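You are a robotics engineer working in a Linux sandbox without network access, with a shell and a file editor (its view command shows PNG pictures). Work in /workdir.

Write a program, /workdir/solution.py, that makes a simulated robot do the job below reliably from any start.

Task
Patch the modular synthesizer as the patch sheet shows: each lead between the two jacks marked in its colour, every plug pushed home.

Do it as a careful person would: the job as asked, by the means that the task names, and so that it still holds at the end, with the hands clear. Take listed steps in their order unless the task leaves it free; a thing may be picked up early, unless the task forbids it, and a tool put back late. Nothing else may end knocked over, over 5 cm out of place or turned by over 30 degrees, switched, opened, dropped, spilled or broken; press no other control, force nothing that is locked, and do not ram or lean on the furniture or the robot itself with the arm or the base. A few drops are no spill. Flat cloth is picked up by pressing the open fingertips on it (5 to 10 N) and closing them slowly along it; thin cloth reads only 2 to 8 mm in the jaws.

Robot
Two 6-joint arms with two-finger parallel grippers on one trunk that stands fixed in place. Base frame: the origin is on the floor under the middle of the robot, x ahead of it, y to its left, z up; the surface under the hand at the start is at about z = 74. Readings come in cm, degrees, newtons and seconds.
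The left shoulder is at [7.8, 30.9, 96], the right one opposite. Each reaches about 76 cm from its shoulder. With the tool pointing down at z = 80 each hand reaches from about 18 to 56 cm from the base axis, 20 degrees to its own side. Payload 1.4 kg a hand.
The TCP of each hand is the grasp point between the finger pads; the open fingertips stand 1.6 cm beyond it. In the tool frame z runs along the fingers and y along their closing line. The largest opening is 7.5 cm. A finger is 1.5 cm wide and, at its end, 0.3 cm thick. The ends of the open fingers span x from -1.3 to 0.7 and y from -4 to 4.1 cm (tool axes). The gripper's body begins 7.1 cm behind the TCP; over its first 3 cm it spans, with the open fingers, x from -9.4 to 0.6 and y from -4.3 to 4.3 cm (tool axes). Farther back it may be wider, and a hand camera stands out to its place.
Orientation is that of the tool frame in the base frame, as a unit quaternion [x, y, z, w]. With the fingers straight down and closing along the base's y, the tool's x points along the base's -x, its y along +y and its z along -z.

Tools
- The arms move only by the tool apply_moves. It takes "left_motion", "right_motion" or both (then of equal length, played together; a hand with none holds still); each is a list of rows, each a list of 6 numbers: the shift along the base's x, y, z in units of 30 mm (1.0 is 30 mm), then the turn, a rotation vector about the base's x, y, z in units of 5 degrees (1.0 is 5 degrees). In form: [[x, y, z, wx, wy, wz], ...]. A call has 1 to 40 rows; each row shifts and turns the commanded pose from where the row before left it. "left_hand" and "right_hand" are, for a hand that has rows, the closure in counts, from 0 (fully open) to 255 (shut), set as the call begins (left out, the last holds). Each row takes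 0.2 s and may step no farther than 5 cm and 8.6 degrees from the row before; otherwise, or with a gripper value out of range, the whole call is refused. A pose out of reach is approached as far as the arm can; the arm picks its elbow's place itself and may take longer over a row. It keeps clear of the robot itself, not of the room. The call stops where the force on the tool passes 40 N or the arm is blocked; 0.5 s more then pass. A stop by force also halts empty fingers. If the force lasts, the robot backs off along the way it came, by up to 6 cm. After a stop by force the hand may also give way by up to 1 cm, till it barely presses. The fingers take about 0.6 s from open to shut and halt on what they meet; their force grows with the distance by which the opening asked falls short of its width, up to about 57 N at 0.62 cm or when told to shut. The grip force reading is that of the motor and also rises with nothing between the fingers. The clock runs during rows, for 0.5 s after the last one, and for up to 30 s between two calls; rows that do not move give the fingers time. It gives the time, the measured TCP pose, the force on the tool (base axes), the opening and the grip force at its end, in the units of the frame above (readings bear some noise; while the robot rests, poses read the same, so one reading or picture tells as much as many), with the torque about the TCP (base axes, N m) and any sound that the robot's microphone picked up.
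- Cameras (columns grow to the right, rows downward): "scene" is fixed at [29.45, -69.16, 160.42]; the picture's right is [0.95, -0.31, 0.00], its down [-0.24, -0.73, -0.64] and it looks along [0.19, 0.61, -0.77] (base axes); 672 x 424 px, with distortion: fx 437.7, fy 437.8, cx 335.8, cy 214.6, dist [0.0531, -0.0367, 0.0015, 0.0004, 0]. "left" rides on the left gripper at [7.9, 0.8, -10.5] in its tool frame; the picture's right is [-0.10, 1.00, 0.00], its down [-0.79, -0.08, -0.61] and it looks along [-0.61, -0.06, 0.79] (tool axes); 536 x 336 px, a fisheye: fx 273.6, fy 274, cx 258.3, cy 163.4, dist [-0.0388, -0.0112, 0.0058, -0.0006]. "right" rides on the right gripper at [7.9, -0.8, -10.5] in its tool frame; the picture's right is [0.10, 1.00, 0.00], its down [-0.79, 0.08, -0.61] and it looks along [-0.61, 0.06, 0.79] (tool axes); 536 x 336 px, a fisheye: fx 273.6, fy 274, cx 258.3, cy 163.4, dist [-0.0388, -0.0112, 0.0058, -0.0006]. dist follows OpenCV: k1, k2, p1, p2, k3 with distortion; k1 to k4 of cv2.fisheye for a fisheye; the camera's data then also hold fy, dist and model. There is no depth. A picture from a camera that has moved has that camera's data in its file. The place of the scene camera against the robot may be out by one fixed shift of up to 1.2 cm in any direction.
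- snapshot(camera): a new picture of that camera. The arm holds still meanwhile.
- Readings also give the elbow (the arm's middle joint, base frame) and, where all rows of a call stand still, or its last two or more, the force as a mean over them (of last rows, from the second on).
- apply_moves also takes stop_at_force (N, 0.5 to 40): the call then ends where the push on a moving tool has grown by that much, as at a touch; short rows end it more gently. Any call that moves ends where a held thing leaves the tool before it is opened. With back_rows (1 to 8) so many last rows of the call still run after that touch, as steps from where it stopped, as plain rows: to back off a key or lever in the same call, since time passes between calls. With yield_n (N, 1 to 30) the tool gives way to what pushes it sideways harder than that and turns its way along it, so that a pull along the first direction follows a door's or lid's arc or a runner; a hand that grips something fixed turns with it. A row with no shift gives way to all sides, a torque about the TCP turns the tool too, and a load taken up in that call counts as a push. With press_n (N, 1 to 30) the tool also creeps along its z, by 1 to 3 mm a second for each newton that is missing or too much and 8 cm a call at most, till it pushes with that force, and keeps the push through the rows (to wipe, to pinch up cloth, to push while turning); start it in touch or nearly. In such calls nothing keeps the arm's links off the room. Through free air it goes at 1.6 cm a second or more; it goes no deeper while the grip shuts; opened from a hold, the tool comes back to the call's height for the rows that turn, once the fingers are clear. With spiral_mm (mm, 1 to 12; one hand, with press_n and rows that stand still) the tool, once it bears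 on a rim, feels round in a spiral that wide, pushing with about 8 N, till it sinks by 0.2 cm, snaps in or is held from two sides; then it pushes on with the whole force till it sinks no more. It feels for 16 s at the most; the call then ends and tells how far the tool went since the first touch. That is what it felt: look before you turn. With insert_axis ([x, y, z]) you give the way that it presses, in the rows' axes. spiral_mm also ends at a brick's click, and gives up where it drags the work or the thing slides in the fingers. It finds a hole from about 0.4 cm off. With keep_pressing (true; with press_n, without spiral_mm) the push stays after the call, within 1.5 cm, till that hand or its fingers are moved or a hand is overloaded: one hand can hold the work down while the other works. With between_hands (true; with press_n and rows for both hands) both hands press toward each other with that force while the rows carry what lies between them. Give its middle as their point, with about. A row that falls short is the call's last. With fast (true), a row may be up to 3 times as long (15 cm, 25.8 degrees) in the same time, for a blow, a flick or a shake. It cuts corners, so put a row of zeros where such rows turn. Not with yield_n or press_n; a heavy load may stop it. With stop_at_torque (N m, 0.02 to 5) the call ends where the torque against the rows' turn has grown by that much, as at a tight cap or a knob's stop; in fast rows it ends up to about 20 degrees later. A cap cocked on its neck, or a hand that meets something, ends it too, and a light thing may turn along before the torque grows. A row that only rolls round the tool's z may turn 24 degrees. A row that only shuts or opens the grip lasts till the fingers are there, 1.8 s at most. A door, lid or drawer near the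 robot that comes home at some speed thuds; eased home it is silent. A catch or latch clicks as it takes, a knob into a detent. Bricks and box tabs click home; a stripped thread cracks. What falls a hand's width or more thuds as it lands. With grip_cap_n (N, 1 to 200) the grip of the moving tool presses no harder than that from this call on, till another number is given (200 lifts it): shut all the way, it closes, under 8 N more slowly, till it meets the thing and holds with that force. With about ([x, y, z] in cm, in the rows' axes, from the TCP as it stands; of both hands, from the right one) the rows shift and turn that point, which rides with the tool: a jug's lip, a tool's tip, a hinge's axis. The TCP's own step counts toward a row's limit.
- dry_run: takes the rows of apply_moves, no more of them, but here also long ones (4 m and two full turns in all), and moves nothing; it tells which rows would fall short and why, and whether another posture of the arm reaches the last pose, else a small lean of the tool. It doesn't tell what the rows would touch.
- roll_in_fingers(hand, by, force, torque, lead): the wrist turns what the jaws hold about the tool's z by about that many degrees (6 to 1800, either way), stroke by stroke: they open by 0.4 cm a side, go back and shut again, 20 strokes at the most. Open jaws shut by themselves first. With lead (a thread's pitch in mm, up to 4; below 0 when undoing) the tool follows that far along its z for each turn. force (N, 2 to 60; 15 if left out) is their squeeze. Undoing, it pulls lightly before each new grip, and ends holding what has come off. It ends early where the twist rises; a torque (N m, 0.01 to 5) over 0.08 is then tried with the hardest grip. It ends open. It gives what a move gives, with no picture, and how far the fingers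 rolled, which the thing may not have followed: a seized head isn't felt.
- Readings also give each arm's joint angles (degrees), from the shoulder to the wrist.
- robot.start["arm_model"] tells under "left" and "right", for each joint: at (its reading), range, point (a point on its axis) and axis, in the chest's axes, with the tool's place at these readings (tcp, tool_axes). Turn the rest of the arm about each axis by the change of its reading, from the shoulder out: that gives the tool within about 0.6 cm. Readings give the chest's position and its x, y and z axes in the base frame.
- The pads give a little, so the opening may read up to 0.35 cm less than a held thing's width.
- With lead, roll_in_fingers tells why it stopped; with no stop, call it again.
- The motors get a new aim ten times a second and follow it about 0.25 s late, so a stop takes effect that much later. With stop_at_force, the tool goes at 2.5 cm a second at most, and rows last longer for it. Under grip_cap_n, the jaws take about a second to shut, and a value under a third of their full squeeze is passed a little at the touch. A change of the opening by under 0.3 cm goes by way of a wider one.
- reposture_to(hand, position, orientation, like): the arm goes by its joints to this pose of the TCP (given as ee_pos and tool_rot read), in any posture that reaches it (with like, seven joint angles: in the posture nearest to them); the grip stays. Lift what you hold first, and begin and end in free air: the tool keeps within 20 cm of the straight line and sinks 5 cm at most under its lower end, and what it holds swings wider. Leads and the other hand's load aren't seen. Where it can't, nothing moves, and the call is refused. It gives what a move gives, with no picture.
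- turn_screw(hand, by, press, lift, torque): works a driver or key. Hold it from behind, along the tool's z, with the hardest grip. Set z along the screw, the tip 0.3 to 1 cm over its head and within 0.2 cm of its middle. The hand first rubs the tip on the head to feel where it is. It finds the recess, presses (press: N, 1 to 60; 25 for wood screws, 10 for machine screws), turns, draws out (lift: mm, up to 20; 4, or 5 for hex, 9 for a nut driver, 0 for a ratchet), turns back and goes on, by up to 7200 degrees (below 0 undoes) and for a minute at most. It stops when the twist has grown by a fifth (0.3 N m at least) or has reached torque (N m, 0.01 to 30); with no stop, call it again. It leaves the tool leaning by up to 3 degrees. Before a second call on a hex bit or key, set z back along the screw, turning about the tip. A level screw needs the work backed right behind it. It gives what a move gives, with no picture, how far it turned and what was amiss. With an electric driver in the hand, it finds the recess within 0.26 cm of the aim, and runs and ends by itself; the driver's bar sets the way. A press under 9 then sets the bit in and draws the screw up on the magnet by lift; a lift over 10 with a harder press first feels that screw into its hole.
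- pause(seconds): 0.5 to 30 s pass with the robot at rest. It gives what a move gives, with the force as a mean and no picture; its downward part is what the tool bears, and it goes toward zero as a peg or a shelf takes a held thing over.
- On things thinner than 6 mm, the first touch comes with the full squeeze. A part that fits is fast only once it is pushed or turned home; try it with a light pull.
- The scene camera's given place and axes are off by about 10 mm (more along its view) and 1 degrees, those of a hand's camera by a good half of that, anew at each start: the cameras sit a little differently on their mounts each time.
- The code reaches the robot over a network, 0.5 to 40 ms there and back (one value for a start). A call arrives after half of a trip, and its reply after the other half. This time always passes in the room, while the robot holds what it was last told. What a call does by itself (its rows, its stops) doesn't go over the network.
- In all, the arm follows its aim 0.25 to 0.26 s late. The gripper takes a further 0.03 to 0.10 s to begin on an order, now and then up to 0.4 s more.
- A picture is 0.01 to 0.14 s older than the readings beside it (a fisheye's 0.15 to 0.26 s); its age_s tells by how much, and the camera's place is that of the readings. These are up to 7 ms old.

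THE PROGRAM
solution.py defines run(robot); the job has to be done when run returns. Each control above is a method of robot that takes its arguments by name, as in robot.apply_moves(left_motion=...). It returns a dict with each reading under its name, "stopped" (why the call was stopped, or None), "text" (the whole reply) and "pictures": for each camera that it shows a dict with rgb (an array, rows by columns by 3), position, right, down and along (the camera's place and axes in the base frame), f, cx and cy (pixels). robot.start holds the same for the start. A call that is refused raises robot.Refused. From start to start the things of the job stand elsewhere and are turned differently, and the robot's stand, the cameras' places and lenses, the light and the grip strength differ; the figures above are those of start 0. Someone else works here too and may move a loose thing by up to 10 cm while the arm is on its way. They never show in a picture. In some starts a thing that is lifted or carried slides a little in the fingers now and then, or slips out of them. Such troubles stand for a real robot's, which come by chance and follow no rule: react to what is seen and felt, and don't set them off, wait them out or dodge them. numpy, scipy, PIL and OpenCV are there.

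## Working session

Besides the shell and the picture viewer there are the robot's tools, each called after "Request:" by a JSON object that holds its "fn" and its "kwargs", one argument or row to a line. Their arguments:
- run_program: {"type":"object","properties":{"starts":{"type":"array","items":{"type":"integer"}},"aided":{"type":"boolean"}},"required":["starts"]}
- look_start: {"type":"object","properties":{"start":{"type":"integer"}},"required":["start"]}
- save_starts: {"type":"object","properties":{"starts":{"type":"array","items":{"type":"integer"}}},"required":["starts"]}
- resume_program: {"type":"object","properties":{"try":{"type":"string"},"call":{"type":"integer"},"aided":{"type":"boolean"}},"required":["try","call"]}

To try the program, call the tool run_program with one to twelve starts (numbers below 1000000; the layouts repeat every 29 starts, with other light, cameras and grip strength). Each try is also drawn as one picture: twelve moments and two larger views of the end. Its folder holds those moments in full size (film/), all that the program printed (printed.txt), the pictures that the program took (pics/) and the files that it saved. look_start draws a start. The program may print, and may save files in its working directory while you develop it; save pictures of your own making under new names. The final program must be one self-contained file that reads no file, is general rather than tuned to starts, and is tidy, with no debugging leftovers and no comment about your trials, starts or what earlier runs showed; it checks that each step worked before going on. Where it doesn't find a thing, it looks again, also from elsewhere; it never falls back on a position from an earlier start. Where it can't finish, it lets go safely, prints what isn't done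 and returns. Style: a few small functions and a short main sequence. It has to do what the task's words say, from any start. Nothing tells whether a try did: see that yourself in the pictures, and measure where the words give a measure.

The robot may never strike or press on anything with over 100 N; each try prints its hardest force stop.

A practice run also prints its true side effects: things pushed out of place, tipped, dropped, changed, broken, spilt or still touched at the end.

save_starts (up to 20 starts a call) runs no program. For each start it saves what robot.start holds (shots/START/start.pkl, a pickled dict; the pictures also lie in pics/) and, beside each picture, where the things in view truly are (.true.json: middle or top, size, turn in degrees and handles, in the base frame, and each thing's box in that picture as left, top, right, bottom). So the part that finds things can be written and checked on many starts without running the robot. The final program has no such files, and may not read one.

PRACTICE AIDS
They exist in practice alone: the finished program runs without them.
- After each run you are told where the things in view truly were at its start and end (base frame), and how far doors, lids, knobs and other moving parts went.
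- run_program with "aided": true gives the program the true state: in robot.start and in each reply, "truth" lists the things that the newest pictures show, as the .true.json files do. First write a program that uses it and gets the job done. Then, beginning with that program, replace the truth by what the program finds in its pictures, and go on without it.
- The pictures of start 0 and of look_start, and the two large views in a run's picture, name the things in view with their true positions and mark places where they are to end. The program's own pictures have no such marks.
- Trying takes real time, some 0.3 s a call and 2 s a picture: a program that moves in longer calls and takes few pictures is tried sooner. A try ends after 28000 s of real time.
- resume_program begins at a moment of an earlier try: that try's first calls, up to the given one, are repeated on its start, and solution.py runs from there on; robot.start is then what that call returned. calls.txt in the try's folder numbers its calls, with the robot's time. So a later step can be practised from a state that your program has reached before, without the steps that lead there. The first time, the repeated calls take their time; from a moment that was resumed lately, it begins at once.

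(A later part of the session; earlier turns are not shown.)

```bash
cd /workdir; cat src/4_arm.py src/5_bench.py
```

```text
# ---------------------------------------------------------------- the arms

class Arm:
    """One arm, steered by its joints so that their friction can be allowed for.

    Its errors are an offset of each joint's reading and a shift of its base. The sight of the panel tells them.
    """

    def __init__(self, robot, side):
        self.robot, self.side, start = robot, side, robot.start
        model, chest = start["arm_model"][side], frame(np.transpose(start["chest axes"]), start["chest position"])
        self.zero, self.limits, points, axes = (np.array(model[key], float)[JOINTS] for key in ("at", "range", "point", "axis"))
        self.points, self.axes = apply(chest, points), axes / norm(axes, axis=1, keepdims=True) @ chest[:3, :3].T
        self.home = chest @ frame(Rotation.from_matrix(np.transpose(model["tool_axes"])).as_matrix(), model["tcp"])
        self.outward = 1 if side == "left" else -1
        self.errors, self.doubt = np.zeros(9), spread(2, 1.5, 1.5, 2.5, 3.5, 2.5, 1.5, 1.5, 0.6)
        self.read(start)
        self.aim, self.drag, self.bias = self.joints, DRAG, np.zeros(6)
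        self.snapped, self.picked_at = False, None
        self.pictures = [start["pictures"][side]]
        axes = Rotation.from_matrix(np.transpose([self.pictures[0][key] for key in ("right", "down", "along")]))
        self.mount = inv(self.pose) @ frame(axes.as_matrix(), self.pictures[0]["position"])

    @property
    def pose(self):
        return self.chain(self.joints, self.errors)[0]

    def read(self, reply):
        self.joints, self.width = np.array(reply[self.side + "_joint angles"], float)[JOINTS], reply[self.side + "_width"]
        self.force = np.array(reply[self.side + "_wrist_force"])  #DBG

    def chain(self, joints, errors=np.zeros(9)):
        """The tool's pose, and the joints' axes and a point on each, at these readings."""
        link, axes, points = shift(*errors[6:]), [], []
        for axis, point, angle in zip(self.axes, self.points, np.radians(joints + errors[:6] - self.zero)):
            axes.append(link[:3, :3] @ axis)
            points.append(apply(link, point))
            rotation = cv2.Rodrigues(axis * angle)[0]
            link = link @ frame(rotation, point - rotation @ point)
        return link @ self.home, np.array(axes), np.array(points)

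    def correct(self, pose, doubt):
        """Learn the errors from where the tool is seen to be (a Kalman filter). False if that is not credible."""
        errors, prior = self.errors, self.doubt + spread(*[0.12] * 6, 0.02, 0.02, 0.02)
        for _ in range(3):
            miss, slope = linearise(lambda errors: difference(self.chain(self.joints, errors)[0], pose), errors)
            miss = miss + slope @ (self.errors - errors)
            trust = inv(slope @ prior @ slope.T + doubt + spread(0.1, 0.1, 0.1, 0.3, 0.3, 0.3))
            errors = self.errors - prior @ slope.T @ trust @ miss
        dbg("  errors", self.side, errors, "miss", miss, "chi", miss @ trust @ miss)  #DBG
        if miss @ trust @ miss > 60:
            return False
        self.errors, self.doubt = errors, prior - prior @ slope.T @ trust @ slope @ prior
        return True

    def solve(self, pose, margin=1.5):
        """The joint readings that come nearest to a pose."""
        joints = np.array([heading(pose[:3, 3] - self.points[0]) * self.axes[0, 2], 30, 70, 40, 90, 0])
        for _ in range(30):
            tool, axes, points = self.chain(joints, self.errors)
            miss = np.r_[pose[:3, 3] - tool[:3, 3], 20 * np.radians(rotation_vector(pose @ inv(tool)))]
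            if norm(miss) < 0.003:
                break
            jacobian = np.c_[np.cross(axes, tool[:3, 3] - points), 20 * axes].T
            step = np.degrees(np.linalg.solve(jacobian.T @ jacobian + np.eye(6), jacobian.T @ miss))
            joints = self.within(joints + step * min(1, 25 / np.abs(step).max()), margin)
        return joints

    def within(self, joints, margin=0.5):
        return np.clip(joints, self.limits[:, 0] + margin, self.limits[:, 1] - margin)

    def reaches(self, *poses):
        return all(norm(difference(self.chain(self.solve(pose, 5), self.errors)[0], pose)) < 0.05 for pose in poses)

    def rows(self, start, end, pace):
        """Rows that turn the joints evenly from one aim to another, by at most the pace (cm) each."""
        count = 1
        while True:
            poses = [self.chain(joints)[0] for joints in np.linspace(start, end, count + 1)]
            rows = np.array([np.r_[(after - before)[:3, 3] / 3, rotation_vector(after @ inv(before)) / 5]
                             for before, after in zip(poses, poses[1:])])
            excess = max(norm(rows[:, :3], axis=1).max(), norm(rows[:, 3:], axis=1).max()) * 3 / pace
            if excess <= 1:
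                return rows.tolist()
            count = int(np.ceil(count * excess))

    def send(self, rows, aim, opening=None):
        """Play rows that end at an aim, and let the arm come to rest."""
        hand = {} if opening is None else {self.side + "_hand": int(np.clip(round(255 - opening * 34.2), 0, 255))}
        rows = rows + [[0] * 6] * 2
        for first in range(0, len(rows), 40):
            reply = self.robot.apply_moves(**{self.side + "_motion": rows[first:first + 40]}, **hand)
            self.read(reply)
            self.snapped |= "snap" in reply["text"]
            if reply["stopped"] or "out of reach" in reply["text"]:
                self.aim = self.joints
                raise Stopped(f"the {self.side} arm stopped short")
        self.aim = aim

    def aim_at(self, *aims, pace=1.5):
        aims = [self.aim, *map(self.within, aims)]
        self.send([row for start, end in zip(aims, aims[1:]) for row in self.rows(start, end, pace)], aims[-1])

    def renew_aim(self):
        """Give the aim outright, since a stop leaves it only roughly known. For free air."""
        pose = self.chain(self.aim)[0]
        self.read(self.robot.reposture_to(hand=self.side, position=pose[:3, 3].tolist(),
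                                          orientation=Rotation.from_matrix(pose[:3, :3]).as_quat().tolist()))

    def move(self, *poses, pace=3.5, opening=None, touch=None):
        """Go through the poses, aiming each joint beyond its goal by as much as it will trail.

        A move that may end in a touch goes its last leg at that pace. The others teach how much the joints trail.
        """
        rows, aim, goal = [], self.aim, self.joints
        for pose in poses:
            start, goal = goal, self.solve(pose)
            way = np.sign(goal - start) * (np.abs(goal - start) > 0.06)
            lag = np.where(way == 0, aim - start, self.bias + way * self.drag)
            if np.abs(start + lag - aim).max() > 0.2:
                rows, aim = rows + self.rows(aim, self.within(start + lag), 4.5), self.within(start + lag)
            rows, aim = rows + self.rows(aim, self.within(goal + lag), pose is poses[-1] and touch or pace), self.within(goal + lag)
        self.send(rows, aim, opening)
        if not touch:
            surprise = np.clip(goal - self.joints, -0.5, 0.5) * (np.abs(goal - start) > 0.3) / max(pace - 1.5, 1)
            self.bias, self.drag = self.bias + 0.2 * surprise, self.drag + 0.1 * way * surprise
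        dbg("  move", self.side, len(rows), self.pose[:3, 3], "err", (self.pose - poses[-1])[:3, 3], rotation_vector(self.pose @ inv(poses[-1])), "dq", goal - start, "qerr", self.joints - goal, "F", self.force, "w", self.width, step=(self.side, pace, goal - start, aim - self.joints, self.joints - goal, touch))  #DBG

    def trim(self, point, line):
        """Bring a point of the tool onto the x axis of a frame by two wrist joints, which do not stick as the others do."""
        for _ in range(5):
            tool, axes, points = self.chain(self.joints, self.errors)
            miss = apply(inv(line) @ tool, point)[1:]
            dbg("  trim", miss, (self.aim - self.joints)[3:5])  #DBG
            if norm(miss) < 0.08:
                return
            step = np.zeros(6)
            step[3:5] = -np.degrees(np.linalg.solve((np.cross(axes, apply(tool, point) - points)[3:5] @ line[:3, 1:3]).T, miss))
            slack = np.maximum(0.6 * self.drag - np.sign(step) * (self.aim - self.joints - self.bias), 0)
            self.aim_at(self.aim + (np.abs(step) > 0.1) * (np.clip(step, -3, 3) + np.sign(step) * slack))

    def spring(self, joints, point, force):
        """By how much the joints give when the tool bears a force at a point."""
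        _, axes, points = self.chain(joints, self.errors)
        return np.degrees(np.cross(axes, (point - points) / 100) @ force / STIFFNESS)

    def press(self, pose, point, force):
        """Aim as far beyond a pose as makes a force at a point."""
        goal = self.solve(pose)
        self.aim_at(goal + self.bias + self.drag * np.clip(2 * (goal - self.joints), -1, 1) + self.spring(goal, point, force))

    def grip(self, opening):
        self.send([[0] * 6] * 2, self.aim, opening)

    def holds_plug(self):
        return 1.0 < self.width < 1.6

    def snapshot(self):
        return self.robot.snapshot(camera=self.side)["pictures"][self.side]


# ---------------------------------------------------------------- the bench

def hand_points(opening):
    """Points on the hull of the hand and its camera (tool axes)."""
    corners = [(0.7, 1.6), (-0.4, 1.6), (-1.8, 0), (-4, -2.2), (-6, -3.7), (-9.4, -4.5), (-9.4, -18), (0.7, -18), (0.7, -7), (0.7, 1.6)]
    x, z = np.vstack([np.linspace(start, end, 8) for start, end in zip(corners, corners[1:])]).T
    y = np.where(z < -4.4, 4.3, opening / 2 + np.interp(z, [-4, -2, 0, 1.6], [1.97, 1.1, 0.52, 0.3]))
    camera = list(product((7, 10), (-2.5, 2.5), (-13, -10)))
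    return np.vstack([np.c_[x, side * y, z] for side in (-1, -0.5, 0, 0.5, 1)] + [camera])


class Bench:
    """The two arms and the synthesizer between them. Only one arm is over the table's middle at a time."""

    def __init__(self, robot):
        self.left, self.right = self.arms = Arm(robot, "left"), Arm(robot, "right")
        self.busy, self.panel, self.level = self.right, None, None
        self.places, self.tried, self.plugged, self.home = {}, [], {}, []

    def park(self, arm):
        arm.move(tool_at((25, 52 * arm.outward, 100), 5, 25 * arm.outward), pace=4.5)

    def take(self, arm):
        if arm is not self.busy:
            self.park(self.busy)
        self.busy = arm
        return arm

    def set_panel(self, seen, tcp):
        """Fix where the panel stands, from how it looks from a hand whose place is read better than its tilt."""
        level = seen @ inv(board_at((0, 0, 0), PANEL_SLOPE, 0))
        turned = turn(0, 0, heading(level[:, 0]))
        x, y, _ = tcp - apply(turned @ inv(level), tcp)
        self.level = shift(x, y, 0) @ turned
        self.panel = self.level @ board_at((0, 0, PANEL_HEIGHT), PANEL_SLOPE, 0)
        dbg("panel", self.panel[:3, 3], heading(self.level[:, 0]), panel=self.panel)  #DBG

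    def locate(self, arm, view, search):
        """Correct an arm and its view by the panel, if that is seen. The view's panel is where it then seems to be."""
        count, seen, doubt = (0, None, None) if self.panel is None else PANEL.fit(view, self.panel, 3 if search else 1.5)
        if search and count < 18:
            count, seen, doubt = PANEL.search(view)
        dbg("  marks", count)  #DBG
        view.panel = self.panel
        if count < (18 if search else 10):
            return False
        if self.panel is None:
            self.set_panel(seen, arm.pose[:3, 3])
        hand = inv(seen) @ arm.pose
        _, slope = linearise(lambda change: difference(inv(nudge(change)) @ hand, hand), np.zeros(6))
        if not arm.correct(self.panel @ hand, slope @ doubt @ slope.T):
            if not search or count < 22:
                return False
            self.set_panel(seen, arm.pose[:3, 3])
        view.pose, view.panel = arm.pose @ arm.mount, arm.pose @ inv(hand)
        return True

    def look(self, arm, search=False):
        view = View(arm.snapshot(), arm.pose @ arm.mount)
        view.located = self.locate(arm, view, search)
        return view

    def look_at(self, ahead, aside):
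        """Look down at a place on the table, given from the middle of the panel's lower row, with a hand that can."""
        for pitch, arm in product((10, 15, 20, 25, 30), (self.busy, *self.arms)):
            pose = tool_at(apply(self.level, (ahead - 23 * np.tan(np.radians(pitch + 18)), aside, 99)), pitch)
            if arm.reaches(pose):
                self.take(arm).move(pose, opening=7.5)
                return self.look(arm, search=True)
        return None

    def clearance(self, tool, opening, plugs=True):
        """How far the hand is from the robot's own base plate, the case, its knobs and (if asked) the plugs in its panel."""
        points = apply(tool, hand_points(opening))
        (x, y, z), ahead = apply(inv(self.panel), points).T, apply(inv(self.level), points)[:, 0]
        boxes = [(points[:, 0] - PLATE_EDGE - 0.5, points[:, 2] - PLATE_TOP - 1),
                 (np.abs(x) - CASE_HALF_WIDTH, z - 0.3, -3 - ahead, ahead - 18),
                 (np.abs(x) - 16, z - 1.6, -z, np.abs(y - 11.9) - 1.3),
                 (np.abs(x) - 17, z - 5, -z, np.abs(y - 2.3) - 3.3)]
        return min(np.max(box, axis=0).min() for box in boxes[:3 + plugs])

    def aside(self, pose):
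        """How far to the left of the panel's middle something is."""
        return apply(inv(self.level), pose[:3, 3])[1]


def survey(bench, arm):
    """Find the camera's true place on a hand, and the panel from there."""
    middle = 12 if bench.panel is None else bench.panel[1, 3]
    for x, aside, pitch in ((28, 0, 10), (22, 14, 5), (33, 4, 15), (20, 6, 5), (30, 26, 10), (26, 36, 10)):
        y = arm.outward * (max(arm.outward * middle, -2) + aside)
        bench.take(arm).move(tool_at((x, y, 99), pitch), opening=7.5)
        arm.pictures.append(arm.snapshot())
        mount = fit_mount(arm.pictures, arm.mount)
        if mount is not None:
            arm.mount = mount
            if bench.locate(arm, View(arm.pictures[-1], arm.pose @ mount), search=True):
                return
    raise Trouble(f"the {arm.side} hand does not find the panel")


def read_patch(bench):
    """Read the sheet that stands behind the synthesizer."""
    arm = bench.take(bench.left)
    for ahead, aside, pitch in ((7, 3, 48), (5, 10, 52), (10, 14, 55), (8, -6, 55), (3, 20, 42), (12, 6, 42)):
        pose = tool_at(apply(bench.level, (ahead, aside, 107)), pitch)
        if arm.reaches(pose):
            arm.move(pose)
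            patch = read_sheet(View(arm.snapshot(), arm.pose @ arm.mount))
            if patch:
                return patch
    raise Trouble("the patch sheet cannot be read")


def find_leads(bench):
    """Note where the plugs of each colour lie on the mats beside the synthesizer."""
    views = [bench.look_at(9, 32 * side) for side in (-1, 1)]
    for view in views: dbg("lookout", "all", bench.busy.side, 0, v=view)  #DBG
    for colour in HUES:
        spots = [spot for view in views if view for spot in spot_plugs(view, colour, bench.panel) if spot[0] > 0.8]
        if spots:
            bench.places[colour] = pair_of(bench, spots)
    dbg("places", {colour: [apply(inv(bench.level), plug[:3, 3])[:2].round().tolist() for plug in plugs] for colour, plugs in bench.places.items()})  #DBG


def pair_of(bench, spots):
    """The best of some spotted plugs, with any nearly as good beside it. The inner one comes first."""
    top, best = max(spots, key=lambda spot: spot[0])
    return sorted((plug for score, plug in spots if score > top - 0.1 and distance(plug, best) < 6), key=lambda plug: abs(bench.aside(plug)))
```

```bash
cd /workdir; cat src/6_fetch.py
```

```text
# ---------------------------------------------------------------- fetching a plug

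def grasp_pose(pitch):
    """The tool on a lying plug, with the fingertips just on the ground beside it."""
    reach = 1.6 * np.cos(np.radians(pitch)) + 0.7 * np.sin(np.radians(abs(pitch)))
    return tool_at(((34 - pitch) / 40, 0, reach - RADIUS - 0.1), pitch)


PICK_PITCH, PICK_OPENING, LOOSE, CAGE = 48, 3.2, 2.4, 1.8
CARRY_GRASP, PUSH_GRASP = shift(0.7, 0, 0.2) @ grasp_pose(PICK_PITCH), shift(0.9, 0, 0.1) @ grasp_pose(66)
ROLLS = sorted(range(-20, 21, 5), key=abs)


def approach(pitch, roll, yaw=0):
    """The poses by which the hand comes down on a lying plug (plug axes): two to look from, and two to land by."""
    about = shift(BARREL / 2, 0, 0) @ turn(roll, 0, 0) @ turn(0, 0, yaw) @ shift(-BARREL / 2, 0, 0)
    grasp = shift(0, 0, abs(roll) / 60) @ grasp_pose(pitch)
    looks = tool_at((-pitch / 8, 0, 10), 0.63 * pitch), tool_at((-pitch / 24, 0, 5.5), 0.83 * pitch)
    return [about @ pose for pose in (*looks, shift(0, 0, 1.8) @ grasp, grasp)]


def lying(plug):
    return shift(*plug[:3, 3]) @ turn(0, 0, heading(plug[:, 0]))


def socket(panel, jack, roll):
    """The frame at the mouth of a jack, its x pointing in."""
    return panel @ shift(*JACKS[jack]) @ turn(0, 0, 90) @ turn(0, 90, 0) @ turn(roll, 0, 0)


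def seated(mouth, depth, lean=0):
    """The pose of a plug whose tip is so deep in a jack."""
    return mouth @ shift(depth, 0, 0) @ turn(0, -lean, 0) @ shift(-TIP, 0, 0)


def find_plug(bench, colour):
    """Look for a loose plug of a colour, first where its lead lay. Gives the view and the plug's rough pose."""
    places, found = bench.places.get(colour, []), []
    side = np.sign(bench.aside(places[0])) if places else 1
    for ahead, aside in ((9, 32), (0, 24), (-6, 0), (8, 46), (-10, 20), (0, -26), (12, -36)):
        view = bench.look_at(ahead, aside * side)
        spots = [(score + 0.08 * any(distance(plug, place) < 12 for place in places), plug)
                 for score, plug in (spot_plugs(view, colour, bench.panel) if view else [])
                 if sum(distance(plug, place) < 2.5 for place in bench.tried) < 3]
        dbg("lookout", colour, bench.busy.side, len(spots), v=view)  #DBG
        if any(score > 0.92 for score, _ in spots):
            found = [(1, view, pair_of(bench, spots)[0])]
            break
        found += [(score, view, plug) for score, plug in spots if score > 0.7]
    if not found:
        raise Lost(f"no loose {colour} plug is to be seen")
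    _, view, plug = max(found, key=lambda spot: spot[0])
    share, fitted, _ = fit_plug(view, colour, [plug], spread(0.7, 0.7, 0.05, 0.5, 0.5, 8), 0.5)
    bench.tried.append(plug)
    return view, lying(fitted) if share > 0.6 else plug


def can_pick(bench, arm, plug, poses, margin=0.3):
    return (all(bench.clearance(plug @ pose, PICK_OPENING) > margin for pose in poses)
            and arm.reaches(plug @ poses[-1], plug @ poses[0]))


def roll_at(bench, arm, jack):
    """The least roll about a jack's axis with which an arm can put a plug in; None if there is none."""
    steps = ((1, grasp_pose(PICK_PITCH - 2)), (-7, grasp_pose(PICK_PITCH - 2)), (3, PUSH_GRASP))
    return next((roll for roll in range(0, -61 * arm.outward, -5 * arm.outward)
                 if arm.reaches(*(seated(socket(bench.panel, jack, roll), depth) @ grasp for depth, grasp in steps))), None)


def plan(bench, plug, routes, margin=0.3):
    """The route (arm, jack, roll) that suits a plug as it lies, and the roll to pick it up with; or None."""
    picks = {arm: next((roll for roll in ROLLS if can_pick(bench, arm, plug, approach(PICK_PITCH, roll), margin)), None)
             for arm in {arm for arm, _, _ in routes}}
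    options = [(abs(roll) + 2 * abs(picks[arm]) + 8 * distance(plug, socket(bench.panel, jack, 0)) + 4 * (arm is not bench.busy),
                (arm, jack, roll), picks[arm]) for arm, jack, roll in routes if picks[arm] is not None]
    dbg("plan", apply(inv(bench.level), plug[:3, 3]), heading(plug[:, 0]), [(round(cost), arm.side, int(jack), roll, pick) for cost, (arm, jack, roll), pick in options])  #DBG
    return min(options, key=lambda option: option[0])[1:] if options else None


def pick(bench, arm, colour, plug, poses):
    """Come down on a plug by sight and grasp it."""
    arm.move(shift(0, 0, 9) @ plug @ poses[0], plug @ poses[0], opening=PICK_OPENING)
    doubt = spread(0.3, 1, 0.4, 0.5, 3, 8)
    for reach, onward, touch in ((2, poses[1:2], None), (1, poses[2:], 0.5)):
        view = bench.look(arm)
        share, plug, doubt = fit_plug(view, colour, [plug], doubt + spread(0.1, 0.1, 0.1, 0.3, 0.5, 0.5), reach)
        dbg("plug", share, plug[:3, 3], difference(plug, lying(plug))[3:], heading(plug[:, 0]), v=view, plug=plug, tool=arm.pose, colour=colour)  #DBG
        if share < 0.55:
            raise Trouble(f"the {colour} plug is not where it was")
        arm.move(*(lying(plug) @ pose for pose in onward), pace=2, touch=touch)
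    grasp_plug(arm, colour, lying(plug) @ poses[-1])


def grasp_plug(arm, colour, tool):
    """Narrow the fingers about a plug, settle them on the ground, and shut them."""
    arm.move(shift(0, 0, -0.3) @ tool, opening=CAGE, touch=0.5)
    arm.picked_at = arm.pose
    arm.grip(0)
    if not arm.holds_plug():
        raise Trouble(f"the fingers missed the {colour} plug")


def lay_down(arm, tool):
    """Carry the held plug to a pose of the tool on the ground, and let it go between the fingers."""
    lifted = at_height(arm.pose, max(arm.pose[2, 3], tool[2, 3] + min(2 + distance(tool, arm.pose) / 2, 20)))
    arm.move(*straight(arm.pose, lifted, 3), at_height(tool, lifted[2, 3]), shift(0, 0, 1.5) @ tool, tool, pace=2, touch=0.5)
    arm.grip(CAGE)


def free_spots(bench, view, colour, plug):
    """Places on a plug's mat to lay it, best first: near, clear of other leads, new, and little turned, since its lead is stiff."""
    others = np.max([view.tint(other) for other in HUES if other != colour], axis=0)
    footprint = np.mgrid[-6:7:0.5, -2.5:2.6:0.5, :1].reshape(3, -1).T
    side, skew = bench.aside(bench.places.get(colour, [plug])[0]), heading((inv(bench.level) @ plug)[:, 0])
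    places = [place for places in bench.places.values() for place in places if bench.aside(place) * side > 0]
    spots = [shift(*place[:3, 3]) @ frame(bench.level[:3, :3]) @ shift(-back, 0, 0) @ turn(0, 0, share * skew)
             for place, back, share in product(places, (1, 4, 8, 11), (1, 0.5, 0))]
    return sorted(spots, key=lambda spot: distance(spot, plug) + abs(difference(spot, plug)[5]) / 6
                  + 200 * sample(others, view.project(apply(spot, footprint))).mean()
                  + 6 * sum(distance(spot, place) < 4 for place in bench.tried[:-1]))


def lay_better(bench, view, colour, plug, routes):
    """Take an awkward plug from above and lay it so that it can be fetched. Gives its route if it is then in the hand."""
    goals = ((spot, plan(bench, spot, routes, margin=1.5)) for spot in free_spots(bench, view, colour, plug))
    spot, (route, pick_roll) = next((goal for goal in goals if goal[1]), (None, (None, None)))
    if spot is None:
        raise Trouble(f"there is no place to fetch the {colour} plug from")
    grasps = [(arm, approach(pitch, roll, yaw)) for arm in sorted(bench.arms, key=lambda arm: arm is not route[0])
              for yaw, roll, pitch in product((0, 180), (0, 10, -10, 20, -20, 30, -30), (20, 0, -15))]
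    for twist, (arm, poses) in product((0, 35, -35, 70, -70), grasps):
        goal = spot @ turn(0, 0, twist)
        if can_pick(bench, arm, plug, poses) and can_pick(bench, arm, goal, poses[-1:]):
            break
    else:
        raise Trouble(f"no hand gets at the {colour} plug")
    dbg("relay", arm.side, twist, spot[:3, 3], heading(spot[:, 0]), "grasp", rotation_vector(poses[-1] @ inv(tool_at((0, 0, 0), 0))))  #DBG
    pick(bench, bench.take(arm), colour, plug, poses)
    lay_down(arm, goal @ poses[-1])
    if arm is not route[0] or twist:
        back_off(arm)
        return None
    dbg("laid", v=bench.look(arm), tool=arm.pose)  #DBG
    tool = spot @ shift(0.3, 0, 0) @ approach(PICK_PITCH, pick_roll)[-1]
    arm.move(*straight(goal @ poses[-1], tool, 4), pace=1, touch=1)
    dbg("caged", v=bench.look(arm), tool=arm.pose)  #DBG
    grasp_plug(arm, colour, tool)
    return route


def fetch(bench, colour, routes):
    """Get a plug into a hand that can put it in a jack. Gives its route, or None if it has only been moved."""
    view, plug = find_plug(bench, colour)
    choice = plan(bench, plug, routes)
    if choice is None:
        return lay_better(bench, view, colour, plug, routes)
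    route, pick_roll = choice
    pick(bench, bench.take(route[0]), colour, plug, approach(PICK_PITCH, pick_roll))
    return route


def back_off(arm):
    """Draw a hand back into free air, and steady its aim there."""
    away = shift(-3.4, 0, 4.9) @ arm.pose
    arm.move(away, at_height(away, max(away[2, 3], 95)), pace=2, touch=2.5)
    arm.renew_aim()
```

```bash
cd /workdir; cat src/7_job.py; cat src/dbg.py; cat build.py ed.py
```

```text
# ---------------------------------------------------------------- plugging in

def watch_plug(bench, arm, colour, jack, roll, held=None):
    """See how the plug sits in the hand and where the jack's mouth is. What is hidden is taken to be as it last was."""
    if not arm.holds_plug():
        raise Trouble(f"the {colour} plug has slipped out")
    view = bench.look(arm)
    guesses = [arm.pose @ inv(CARRY_GRASP) @ shift(-along, 0, 0) @ turn(0, tilt, 0)
               for along in (0, -0.7, 0.7, 1.4, 2.1) for tilt in sorted(range(-16, 17, 4), key=abs)]
    share, plug, _ = fit_plug(view, colour, guesses, spread(1, 0.08, 0.3, 0.5, 8, 1), 0.6, arm)
    grasp = inv(plug) @ arm.pose  #DBG
    dbg("held", share, view.located, arm.width, grasp[:3, 3], np.degrees(np.arcsin(grasp[0, [2, 1]])), "tip", apply(inv(socket(view.panel, jack, roll)) @ plug, (TIP, 0, 0)), v=view, tool=arm.pose, plug=plug, colour=colour, width=arm.width)  #DBG
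    if held is None and (share < 0.3 or not view.located):
        raise Trouble(f"the {colour} plug and its jack are not in sight")
    return inv(arm.pose) @ plug if held is None or share > 0.6 else held, socket(view.panel, jack, roll)


def tip_in(mouth, arm, held):
    """How deep the held plug's tip is in a jack, and how far off its axis."""
    depth, *off = apply(inv(mouth) @ arm.pose @ held, (TIP, 0, 0))
    return depth, norm(off)


def feel_for_hole(arm, mouth, held):
    """Lean the tip lightly on the jack's rim and stir it, ever harder, until it sinks."""
    goal = arm.solve(shift(*apply(mouth, (0.8, 0, 0)) - apply(arm.pose @ held, (TIP, 0, 0))) @ arm.pose)
    for force in np.arange(2, 5.6, 0.5):
        stir = [mouth[:3, :3] @ (4, force * np.cos(angle), force * np.sin(angle)) for angle in np.arange(8) * np.pi / 4]
        arm.aim_at(*(goal + arm.bias + arm.spring(goal, mouth[:3, 3], push) for push in stir), pace=4)
        dbg("stir", force, apply(inv(mouth) @ arm.pose @ held, (TIP, 0, 0)))  #DBG
        if tip_in(mouth, arm, held)[0] > 0.75:
            return


def carry(arm, tool):
    """Lift the held plug straight off the ground, and take it over the knobs to a pose of the tool."""
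    lifted = shift(0, 0, 6) @ arm.pose
    arm.move(*straight(arm.pose, lifted, 3), shift(-4, 0, 0) @ at_height(lifted, 96) @ turn(0, 10, 0),
             shift(-2, 0, 0) @ at_height(tool, 98), tool, pace=2.5)


def insert(bench, colour, arm, jack, roll):
    """Carry the plug over and guide its tip into the jack as far as it goes lightly. Gives the jack's mouth and the depth."""
    carry(arm, seated(socket(bench.panel, jack, roll), -5) @ CARRY_GRASP)
    held, mouth = watch_plug(bench, arm, colour, jack, roll)
    for _ in range(3):
        lean = next((lean for lean in range(0, 15, 2) if bench.clearance(seated(mouth, 1.4, lean) @ inv(held), LOOSE, False) > 0.6), None)
        dbg("try", lean)  #DBG
        if lean is None:
            raise Trouble(f"the {colour} plug sits badly in the hand")
        arm.move(seated(mouth, -1, lean) @ inv(held), pace=1.5)
        held, mouth = watch_plug(bench, arm, colour, jack, roll, held)
        arm.trim(apply(held, (TIP, 0, 0)), mouth)
        for aim in (1.8, 2.5):
            arm.move(shift(*(aim - tip_in(mouth, arm, held)[0]) * mouth[:3, 0]) @ arm.pose, touch=0.8)
            held, mouth = watch_plug(bench, arm, colour, jack, roll, held)
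            if tip_in(mouth, arm, held)[0] < aim - 0.35:
                break
        if tip_in(mouth, arm, held)[0] < 0.7:
            feel_for_hole(arm, mouth, held)
            held, mouth = watch_plug(bench, arm, colour, jack, roll, held)
        depth, off = tip_in(mouth, arm, held)
        if depth > 0.55 and off < 0.35:
            return mouth, np.clip(depth, 1.1, 2)
        arm.move(shift(*(-3.5 - depth) * mouth[:3, 0]) @ arm.pose, touch=1.5)
        held, mouth = watch_plug(bench, arm, colour, jack, roll, held)
    raise Trouble(f"the {colour} plug does not find its jack")


def push(arm, colour, mouth, depth):
    """Take a plug that stands in its jack more from behind, so that the hand clears the knobs, and push it."""
    arm.move(seated(mouth, depth) @ PUSH_GRASP, pace=1.5)
    dbg("regrip", difference(arm.pose @ inv(PUSH_GRASP), seated(mouth, depth)))  #DBG
    arm.grip(0)
    if not arm.holds_plug():
        raise Trouble(f"the {colour} plug did not stay in its jack")
    start, inward = arm.pose, mouth[:3, 0]
    for force in (12, 16, 20, 24, 27):
        gone = (arm.pose - start)[:3, 3] @ inward
        arm.press(shift(*(gone + 0.6) * inward) @ start, mouth[:3, 3], force * inward)
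        dbg("push", force, arm.snapped, difference(arm.pose @ inv(PUSH_GRASP), seated(mouth, depth)), arm.force, arm.width)  #DBG
        if arm.snapped:
            return


def release(arm):
    arm.aim_at(arm.joints, pace=3)
    arm.grip(LOOSE)


def reach_for(bench, arm, jack, roll):
    """Bring the open fingers just in front of a plug that stands in a jack. Gives the jack's mouth as seen from there."""
    plug = seated(socket(bench.panel, jack, roll), 2)
    bench.take(arm).move(plug @ shift(-12, 0, 4) @ PUSH_GRASP, plug @ shift(-2, 0, 2.5) @ PUSH_GRASP, pace=2.5, opening=LOOSE)
    view = bench.look(arm)
    dbg("reach_for", view.located, v=view)  #DBG
    return socket(view.panel, jack, roll)


def withdraw(arm):
    """Draw the open fingers off a plug in the panel, and upward off its lead."""
    plug = arm.pose @ inv(PUSH_GRASP)
    arm.move(plug @ shift(-2, 0, 2) @ PUSH_GRASP, plug @ shift(-13, 0, 4) @ PUSH_GRASP, pace=2.5)


def push_home(arm, colour, mouth, depth):
    """Push a plug, with a fresh grip each time, until it is heard to snap in."""
    for _ in range(4):
        if not arm.snapped:
            push(arm, colour, mouth, depth)
            release(arm)
        depth = 1.9
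    if not arm.snapped:
        raise Trouble(f"the {colour} plug does not snap home")


def raise_loop(bench, first, last):
    """If a lead's loop would hang onto the robot's plate, twist its last plug in the jack so that the loop stands up."""
    span = JACKS[first] - JACKS[last]
    if apply(bench.panel, JACKS[last] + span / 2)[0] - LOOP + norm(span) ** 2 / 80 > PLATE_EDGE:
        return
    crowded = any(norm(JACKS[jack] - JACKS[last] - 2.9 * np.sign(span)) < 1 for jack in bench.plugged)
    rolls = np.sign(span[0]) * (np.arange(-20, 21, 10) if crowded else np.arange(-10, 51, 10))
    options = [(arm, [roll for roll in rolls if arm.reaches(seated(socket(bench.panel, last, roll), HOME) @ PUSH_GRASP)])
               for arm in (bench.busy, *bench.arms)]
    arm, rolls = max(options, key=lambda option: len(option[1]))
    if len(rolls) < 3:
        raise Trouble("a loop cannot be raised off the robot's plate")
    mouth = reach_for(bench, arm, last, rolls[0])
    stroke = [seated(mouth, HOME) @ turn(roll - rolls[0], 0, 0) @ PUSH_GRASP for roll in rolls]
    dbg("twist", arm.side, rolls)  #DBG
    for way_back in (stroke[:1], stroke[::-1])[:1 if JACKS[last, 1] else 2]:
        arm.move(*way_back, pace=1.5)
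        arm.grip(0)
        arm.move(*stroke[1:], touch=1.5)
        dbg("  twisted", arm.width, difference(arm.pose, stroke[-1]), arm.force)  #DBG
        release(arm)
    withdraw(arm)


# ---------------------------------------------------------------- the job

def recover(bench):
    """After a step has failed, lay back any plug that is in the hand, and draw the hand away."""
    arm = bench.busy
    if arm.holds_plug() and arm.picked_at is not None:
        with suppress(Trouble, arm.robot.Refused):
            back_off(arm)
            lay_down(arm, shift(0, 0, 0.3) @ arm.picked_at)
    arm.picked_at = None
    for _ in range(3):
        with suppress(Trouble, arm.robot.Refused):
            arm.grip(LOOSE)
            back_off(arm)
            return


def plug_in(bench, colour, routes):
    """Get one end of a lead home: a loose plug while a jack is free, else one that stands in its jack."""
    free = [route for route in routes if route[1] not in bench.plugged]
    route = fetch(bench, colour, free) if free else min(routes, key=lambda route: abs(route[2]))
    if route is None:
        return
    arm, jack, _ = route
    arm.snapped = False
    mouth, depth = insert(bench, colour, *route) if free else (reach_for(bench, *route), 1.9)
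    bench.plugged[jack], bench.tried, arm.picked_at = colour, [], None
    try:
        release(arm)
        push_home(arm, colour, mouth, depth)
    finally:
        if arm.snapped:
            bench.home.append(jack)
            dbg("HOME", colour, jack)  #DBG
    withdraw(arm)


def patch_lead(bench, colour, jacks):
    """Plug in both ends of a lead. Whenever a step fails, begin again from what is seen."""
    routes = [(arm, jack, roll_at(bench, arm, jack)) for arm in bench.arms for jack in jacks]
    bench.tried = []
    for _ in range(9):
        try:
            if any(bench.plugged.get(jack) and jack not in bench.home for jack in jacks):
                check_plugs(bench)
            routes = [(arm, jack, roll) for arm, jack, roll in routes if roll is not None and jack not in bench.home]
            if routes:
                plug_in(bench, colour, routes)
                continue
            if all(jack in bench.home for jack in jacks):
                raise_loop(bench, *sorted(jacks, key=bench.home.index))
            return
        except (Trouble, bench.busy.robot.Refused) as trouble:
            print(trouble)
            dbg("TROUBLE", trouble)  #DBG
            if isinstance(trouble, Lost):
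                return
            recover(bench)


def check_plugs(bench):
    """Look over the panel, and forget any plug that is no longer in its jack."""
    views = [view for view in (bench.look_at(7, aside) for aside in (7, -7)) if view]
    for view in views: dbg("final", v=view)  #DBG
    for jack, colour in list(bench.plugged.items()):
        scores = [centre_plug(view, view.tint(colour, slack=4), seated(socket(view.panel, jack, 0), HOME), 0.3)[1] for view in views]
        dbg("  seen", colour, jack, np.array(scores))  #DBG
        if max(scores, default=1) < 0.2:
            dbg("CHECK", colour, jack, "gone")  #DBG
            del bench.plugged[jack]
            bench.home = [other for other in bench.home if other != jack]


def unfinished(bench, patch):
    """The leads that are not home at both ends. Those for the lower row come first, and then those that lie nearest."""
    inner = {colour: abs(bench.aside(places[0])) for colour, places in bench.places.items()}
    return sorted((colour for colour, jacks in patch.items() if set(jacks) - set(bench.home)),
                  key=lambda colour: (JACKS[patch[colour], 1].min(), inner.get(colour, 99)))


def run(robot):
    bench, patch = Bench(robot), {}
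    try:
        survey(bench, bench.left)
        patch = read_patch(bench)
        survey(bench, bench.right)
        find_leads(bench)
        for _ in range(3):
            for colour in unfinished(bench, patch):
                patch_lead(bench, colour, patch[colour])
            check_plugs(bench)
            if not unfinished(bench, patch):
                break
    except (Trouble, robot.Refused) as trouble:
        print(trouble)
        recover(bench)
    with suppress(Trouble, robot.Refused):
        bench.park(bench.busy)
    left_over = unfinished(bench, patch) if patch else ["all"]
    print(f"Not patched: {', '.join(left_over)}" if left_over else "Every lead is patched and home.")


# ---- development logging and replay
import pickle as _pk, time as _tm, glob as _gl, os as _os, traceback as _tb
_LOG = []; _OUT = [None]; _N = [0]; _REC = []
REPLAY = eval(_os.environ.get('REPLAY', 'None'))
def dbg(*a, **keep):
    f = lambda x: np.array2string(np.asarray(x), precision=2, suppress_small=True, max_line_width=200) if isinstance(x, np.ndarray) else ('%.2f' % x if isinstance(x, (float, np.floating)) else str(x))
    print('[%d]' % _N[0], *map(f, a), file=_OUT[0], flush=True)
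    if keep:
        _LOG.append((a[0], _N[0], {k: (dict(pose=v.pose, call=v.pic.get('call', 0), cam=v.pic.get('cam')) if isinstance(v, View) else v) for k, v in keep.items()}))
_vi = View.__init__
def _vinit(self, picture, *a, **k):
    _vi(self, picture, *a, **k); self.pic = picture
View.__init__ = _vinit
def _slim(r):
    return {**r, 'pictures': {c: {**p, 'rgb': cv2.imencode('.png', np.asarray(p['rgb'], np.uint8))[1]} for c, p in r['pictures'].items()}}
def _full(r):
    return {**r, 'pictures': {c: {**p, 'rgb': cv2.imdecode(p['rgb'], 1)} for c, p in r['pictures'].items()}}
def load_run(d):
    return _pk.load(open(d + '/log.pkl', 'rb')), _pk.load(open(d + '/rec.pkl', 'rb'))
def view_of(rec, v):
    return View(_full(rec[v['call']][2])['pictures'][v['cam']], v['pose'])
class EndOfReplay(BaseException): pass
class _Rec:
    def __init__(s, r):
        s._r = r; s._old = _pk.load(open(REPLAY[0] + '/rec.pkl', 'rb'))[:REPLAY[1] + 1] if REPLAY else []
        s.start = _full(s._old[0][2]) if REPLAY else r.start; s.Refused = r.Refused if r else ValueError
        for c, p in s.start['pictures'].items(): p.update(call=0, cam=c)
        _REC.append(('start', {}, _slim(s.start))); s._warned = False
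    def __getattr__(s, k):
        def call(**kw):
            _N[0] += 1
            if _N[0] < len(s._old):
                ok, okw, r = s._old[_N[0]]; r = _full(r)
                same = ok == k and okw.keys() == kw.keys() and all(np.shape(okw[x]) == np.shape(kw[x]) and (okw[x] == kw[x] or np.allclose(okw[x], kw[x], atol=.02)) for x in kw)
                if not same and not s._warned: dbg('  !! REPLAY DIVERGES', k, ok); s._warned = True
                if ok != k: raise EndOfReplay()
            elif s._r is None: raise EndOfReplay()
            else: r = getattr(s._r, k)(**kw)
            for c, p in r['pictures'].items(): p.update(call=_N[0], cam=c)
            _REC.append((k, kw, _slim(r)))
            extra = [l for l in r['text'].split('\n') if not l.startswith(('left_', 'right_', 'clock', 'chest', 'left joints', 'right joints', 'taken', 'stops so far'))]
            if extra or r.get('stopped'): dbg('  !!', k, r.get('stopped'), extra)
            if r.get('truth'): _LOG.append(('truth', _N[0], r['truth']))
            return r
        return call
if 'run' in globals():
    _run = run
    def run(robot):
        _OUT[0] = open('dbg.txt', 'w'); t = _tm.time()
        try: _run(_Rec(robot))
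        finally:
            print('real time %.0f s, cpu %.0f s' % (_tm.time() - t, _tm.process_time())); _pk.dump(_LOG, open('log.pkl', 'wb')); _pk.dump(_REC, open('rec.pkl', 'wb'))
"""build.py [dev|final|extra.py] [run_dir call]"""
import glob,sys
src=''.join(open(f).read() for f in sorted(glob.glob('/workdir/src/[0-9]*.py')))
mode=sys.argv[1] if len(sys.argv)>1 else 'dev'
dbg=open('/workdir/src/dbg.py').read()
open('/workdir/core.py','w').write(src+dbg)
if len(sys.argv)>2: dbg=dbg.replace("REPLAY = eval(_os.environ.get('REPLAY', 'None'))","REPLAY = ('/workdir/%s', %s)"%(sys.argv[2],sys.argv[3]))
if mode=='final': open('/workdir/solution.py','w').write(''.join(l for l in src.splitlines(True) if not l.rstrip().endswith('#DBG')).rstrip()+'\n')
elif mode=='dev': open('/workdir/solution.py','w').write(src+dbg)
else: open('/workdir/solution.py','w').write(src+open(mode).read()+dbg)
G,V,P,A,B,F,J=['/workdir/src/'+n for n in ('1_geometry.py','2_vision.py','3_plugs.py','4_arm.py','5_bench.py','6_fetch.py','7_job.py')]
def sub(f,a,b):
    s=open(f).read(); assert s.count(a)==1,(f,a,s.count(a)); open(f,'w').write(s.replace(a,b))
def func(f,name,new):
    """replace a top-level function (or method) by new text"""
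    import re
    s=open(f).read(); m=re.search(r'^( *)def %s\('%name,s,re.M); ind=m[1]
    e=re.compile(r'^ {0,%d}\S'%len(ind),re.M).search(s,m.end()+1); end=e.start() if e else len(s)
    old=s[m.start():end]; tail=old[len(old.rstrip('\n')):]
    open(f,'w').write(s[:m.start()]+(new.strip('\n')+tail if new else '')+s[end:])
```

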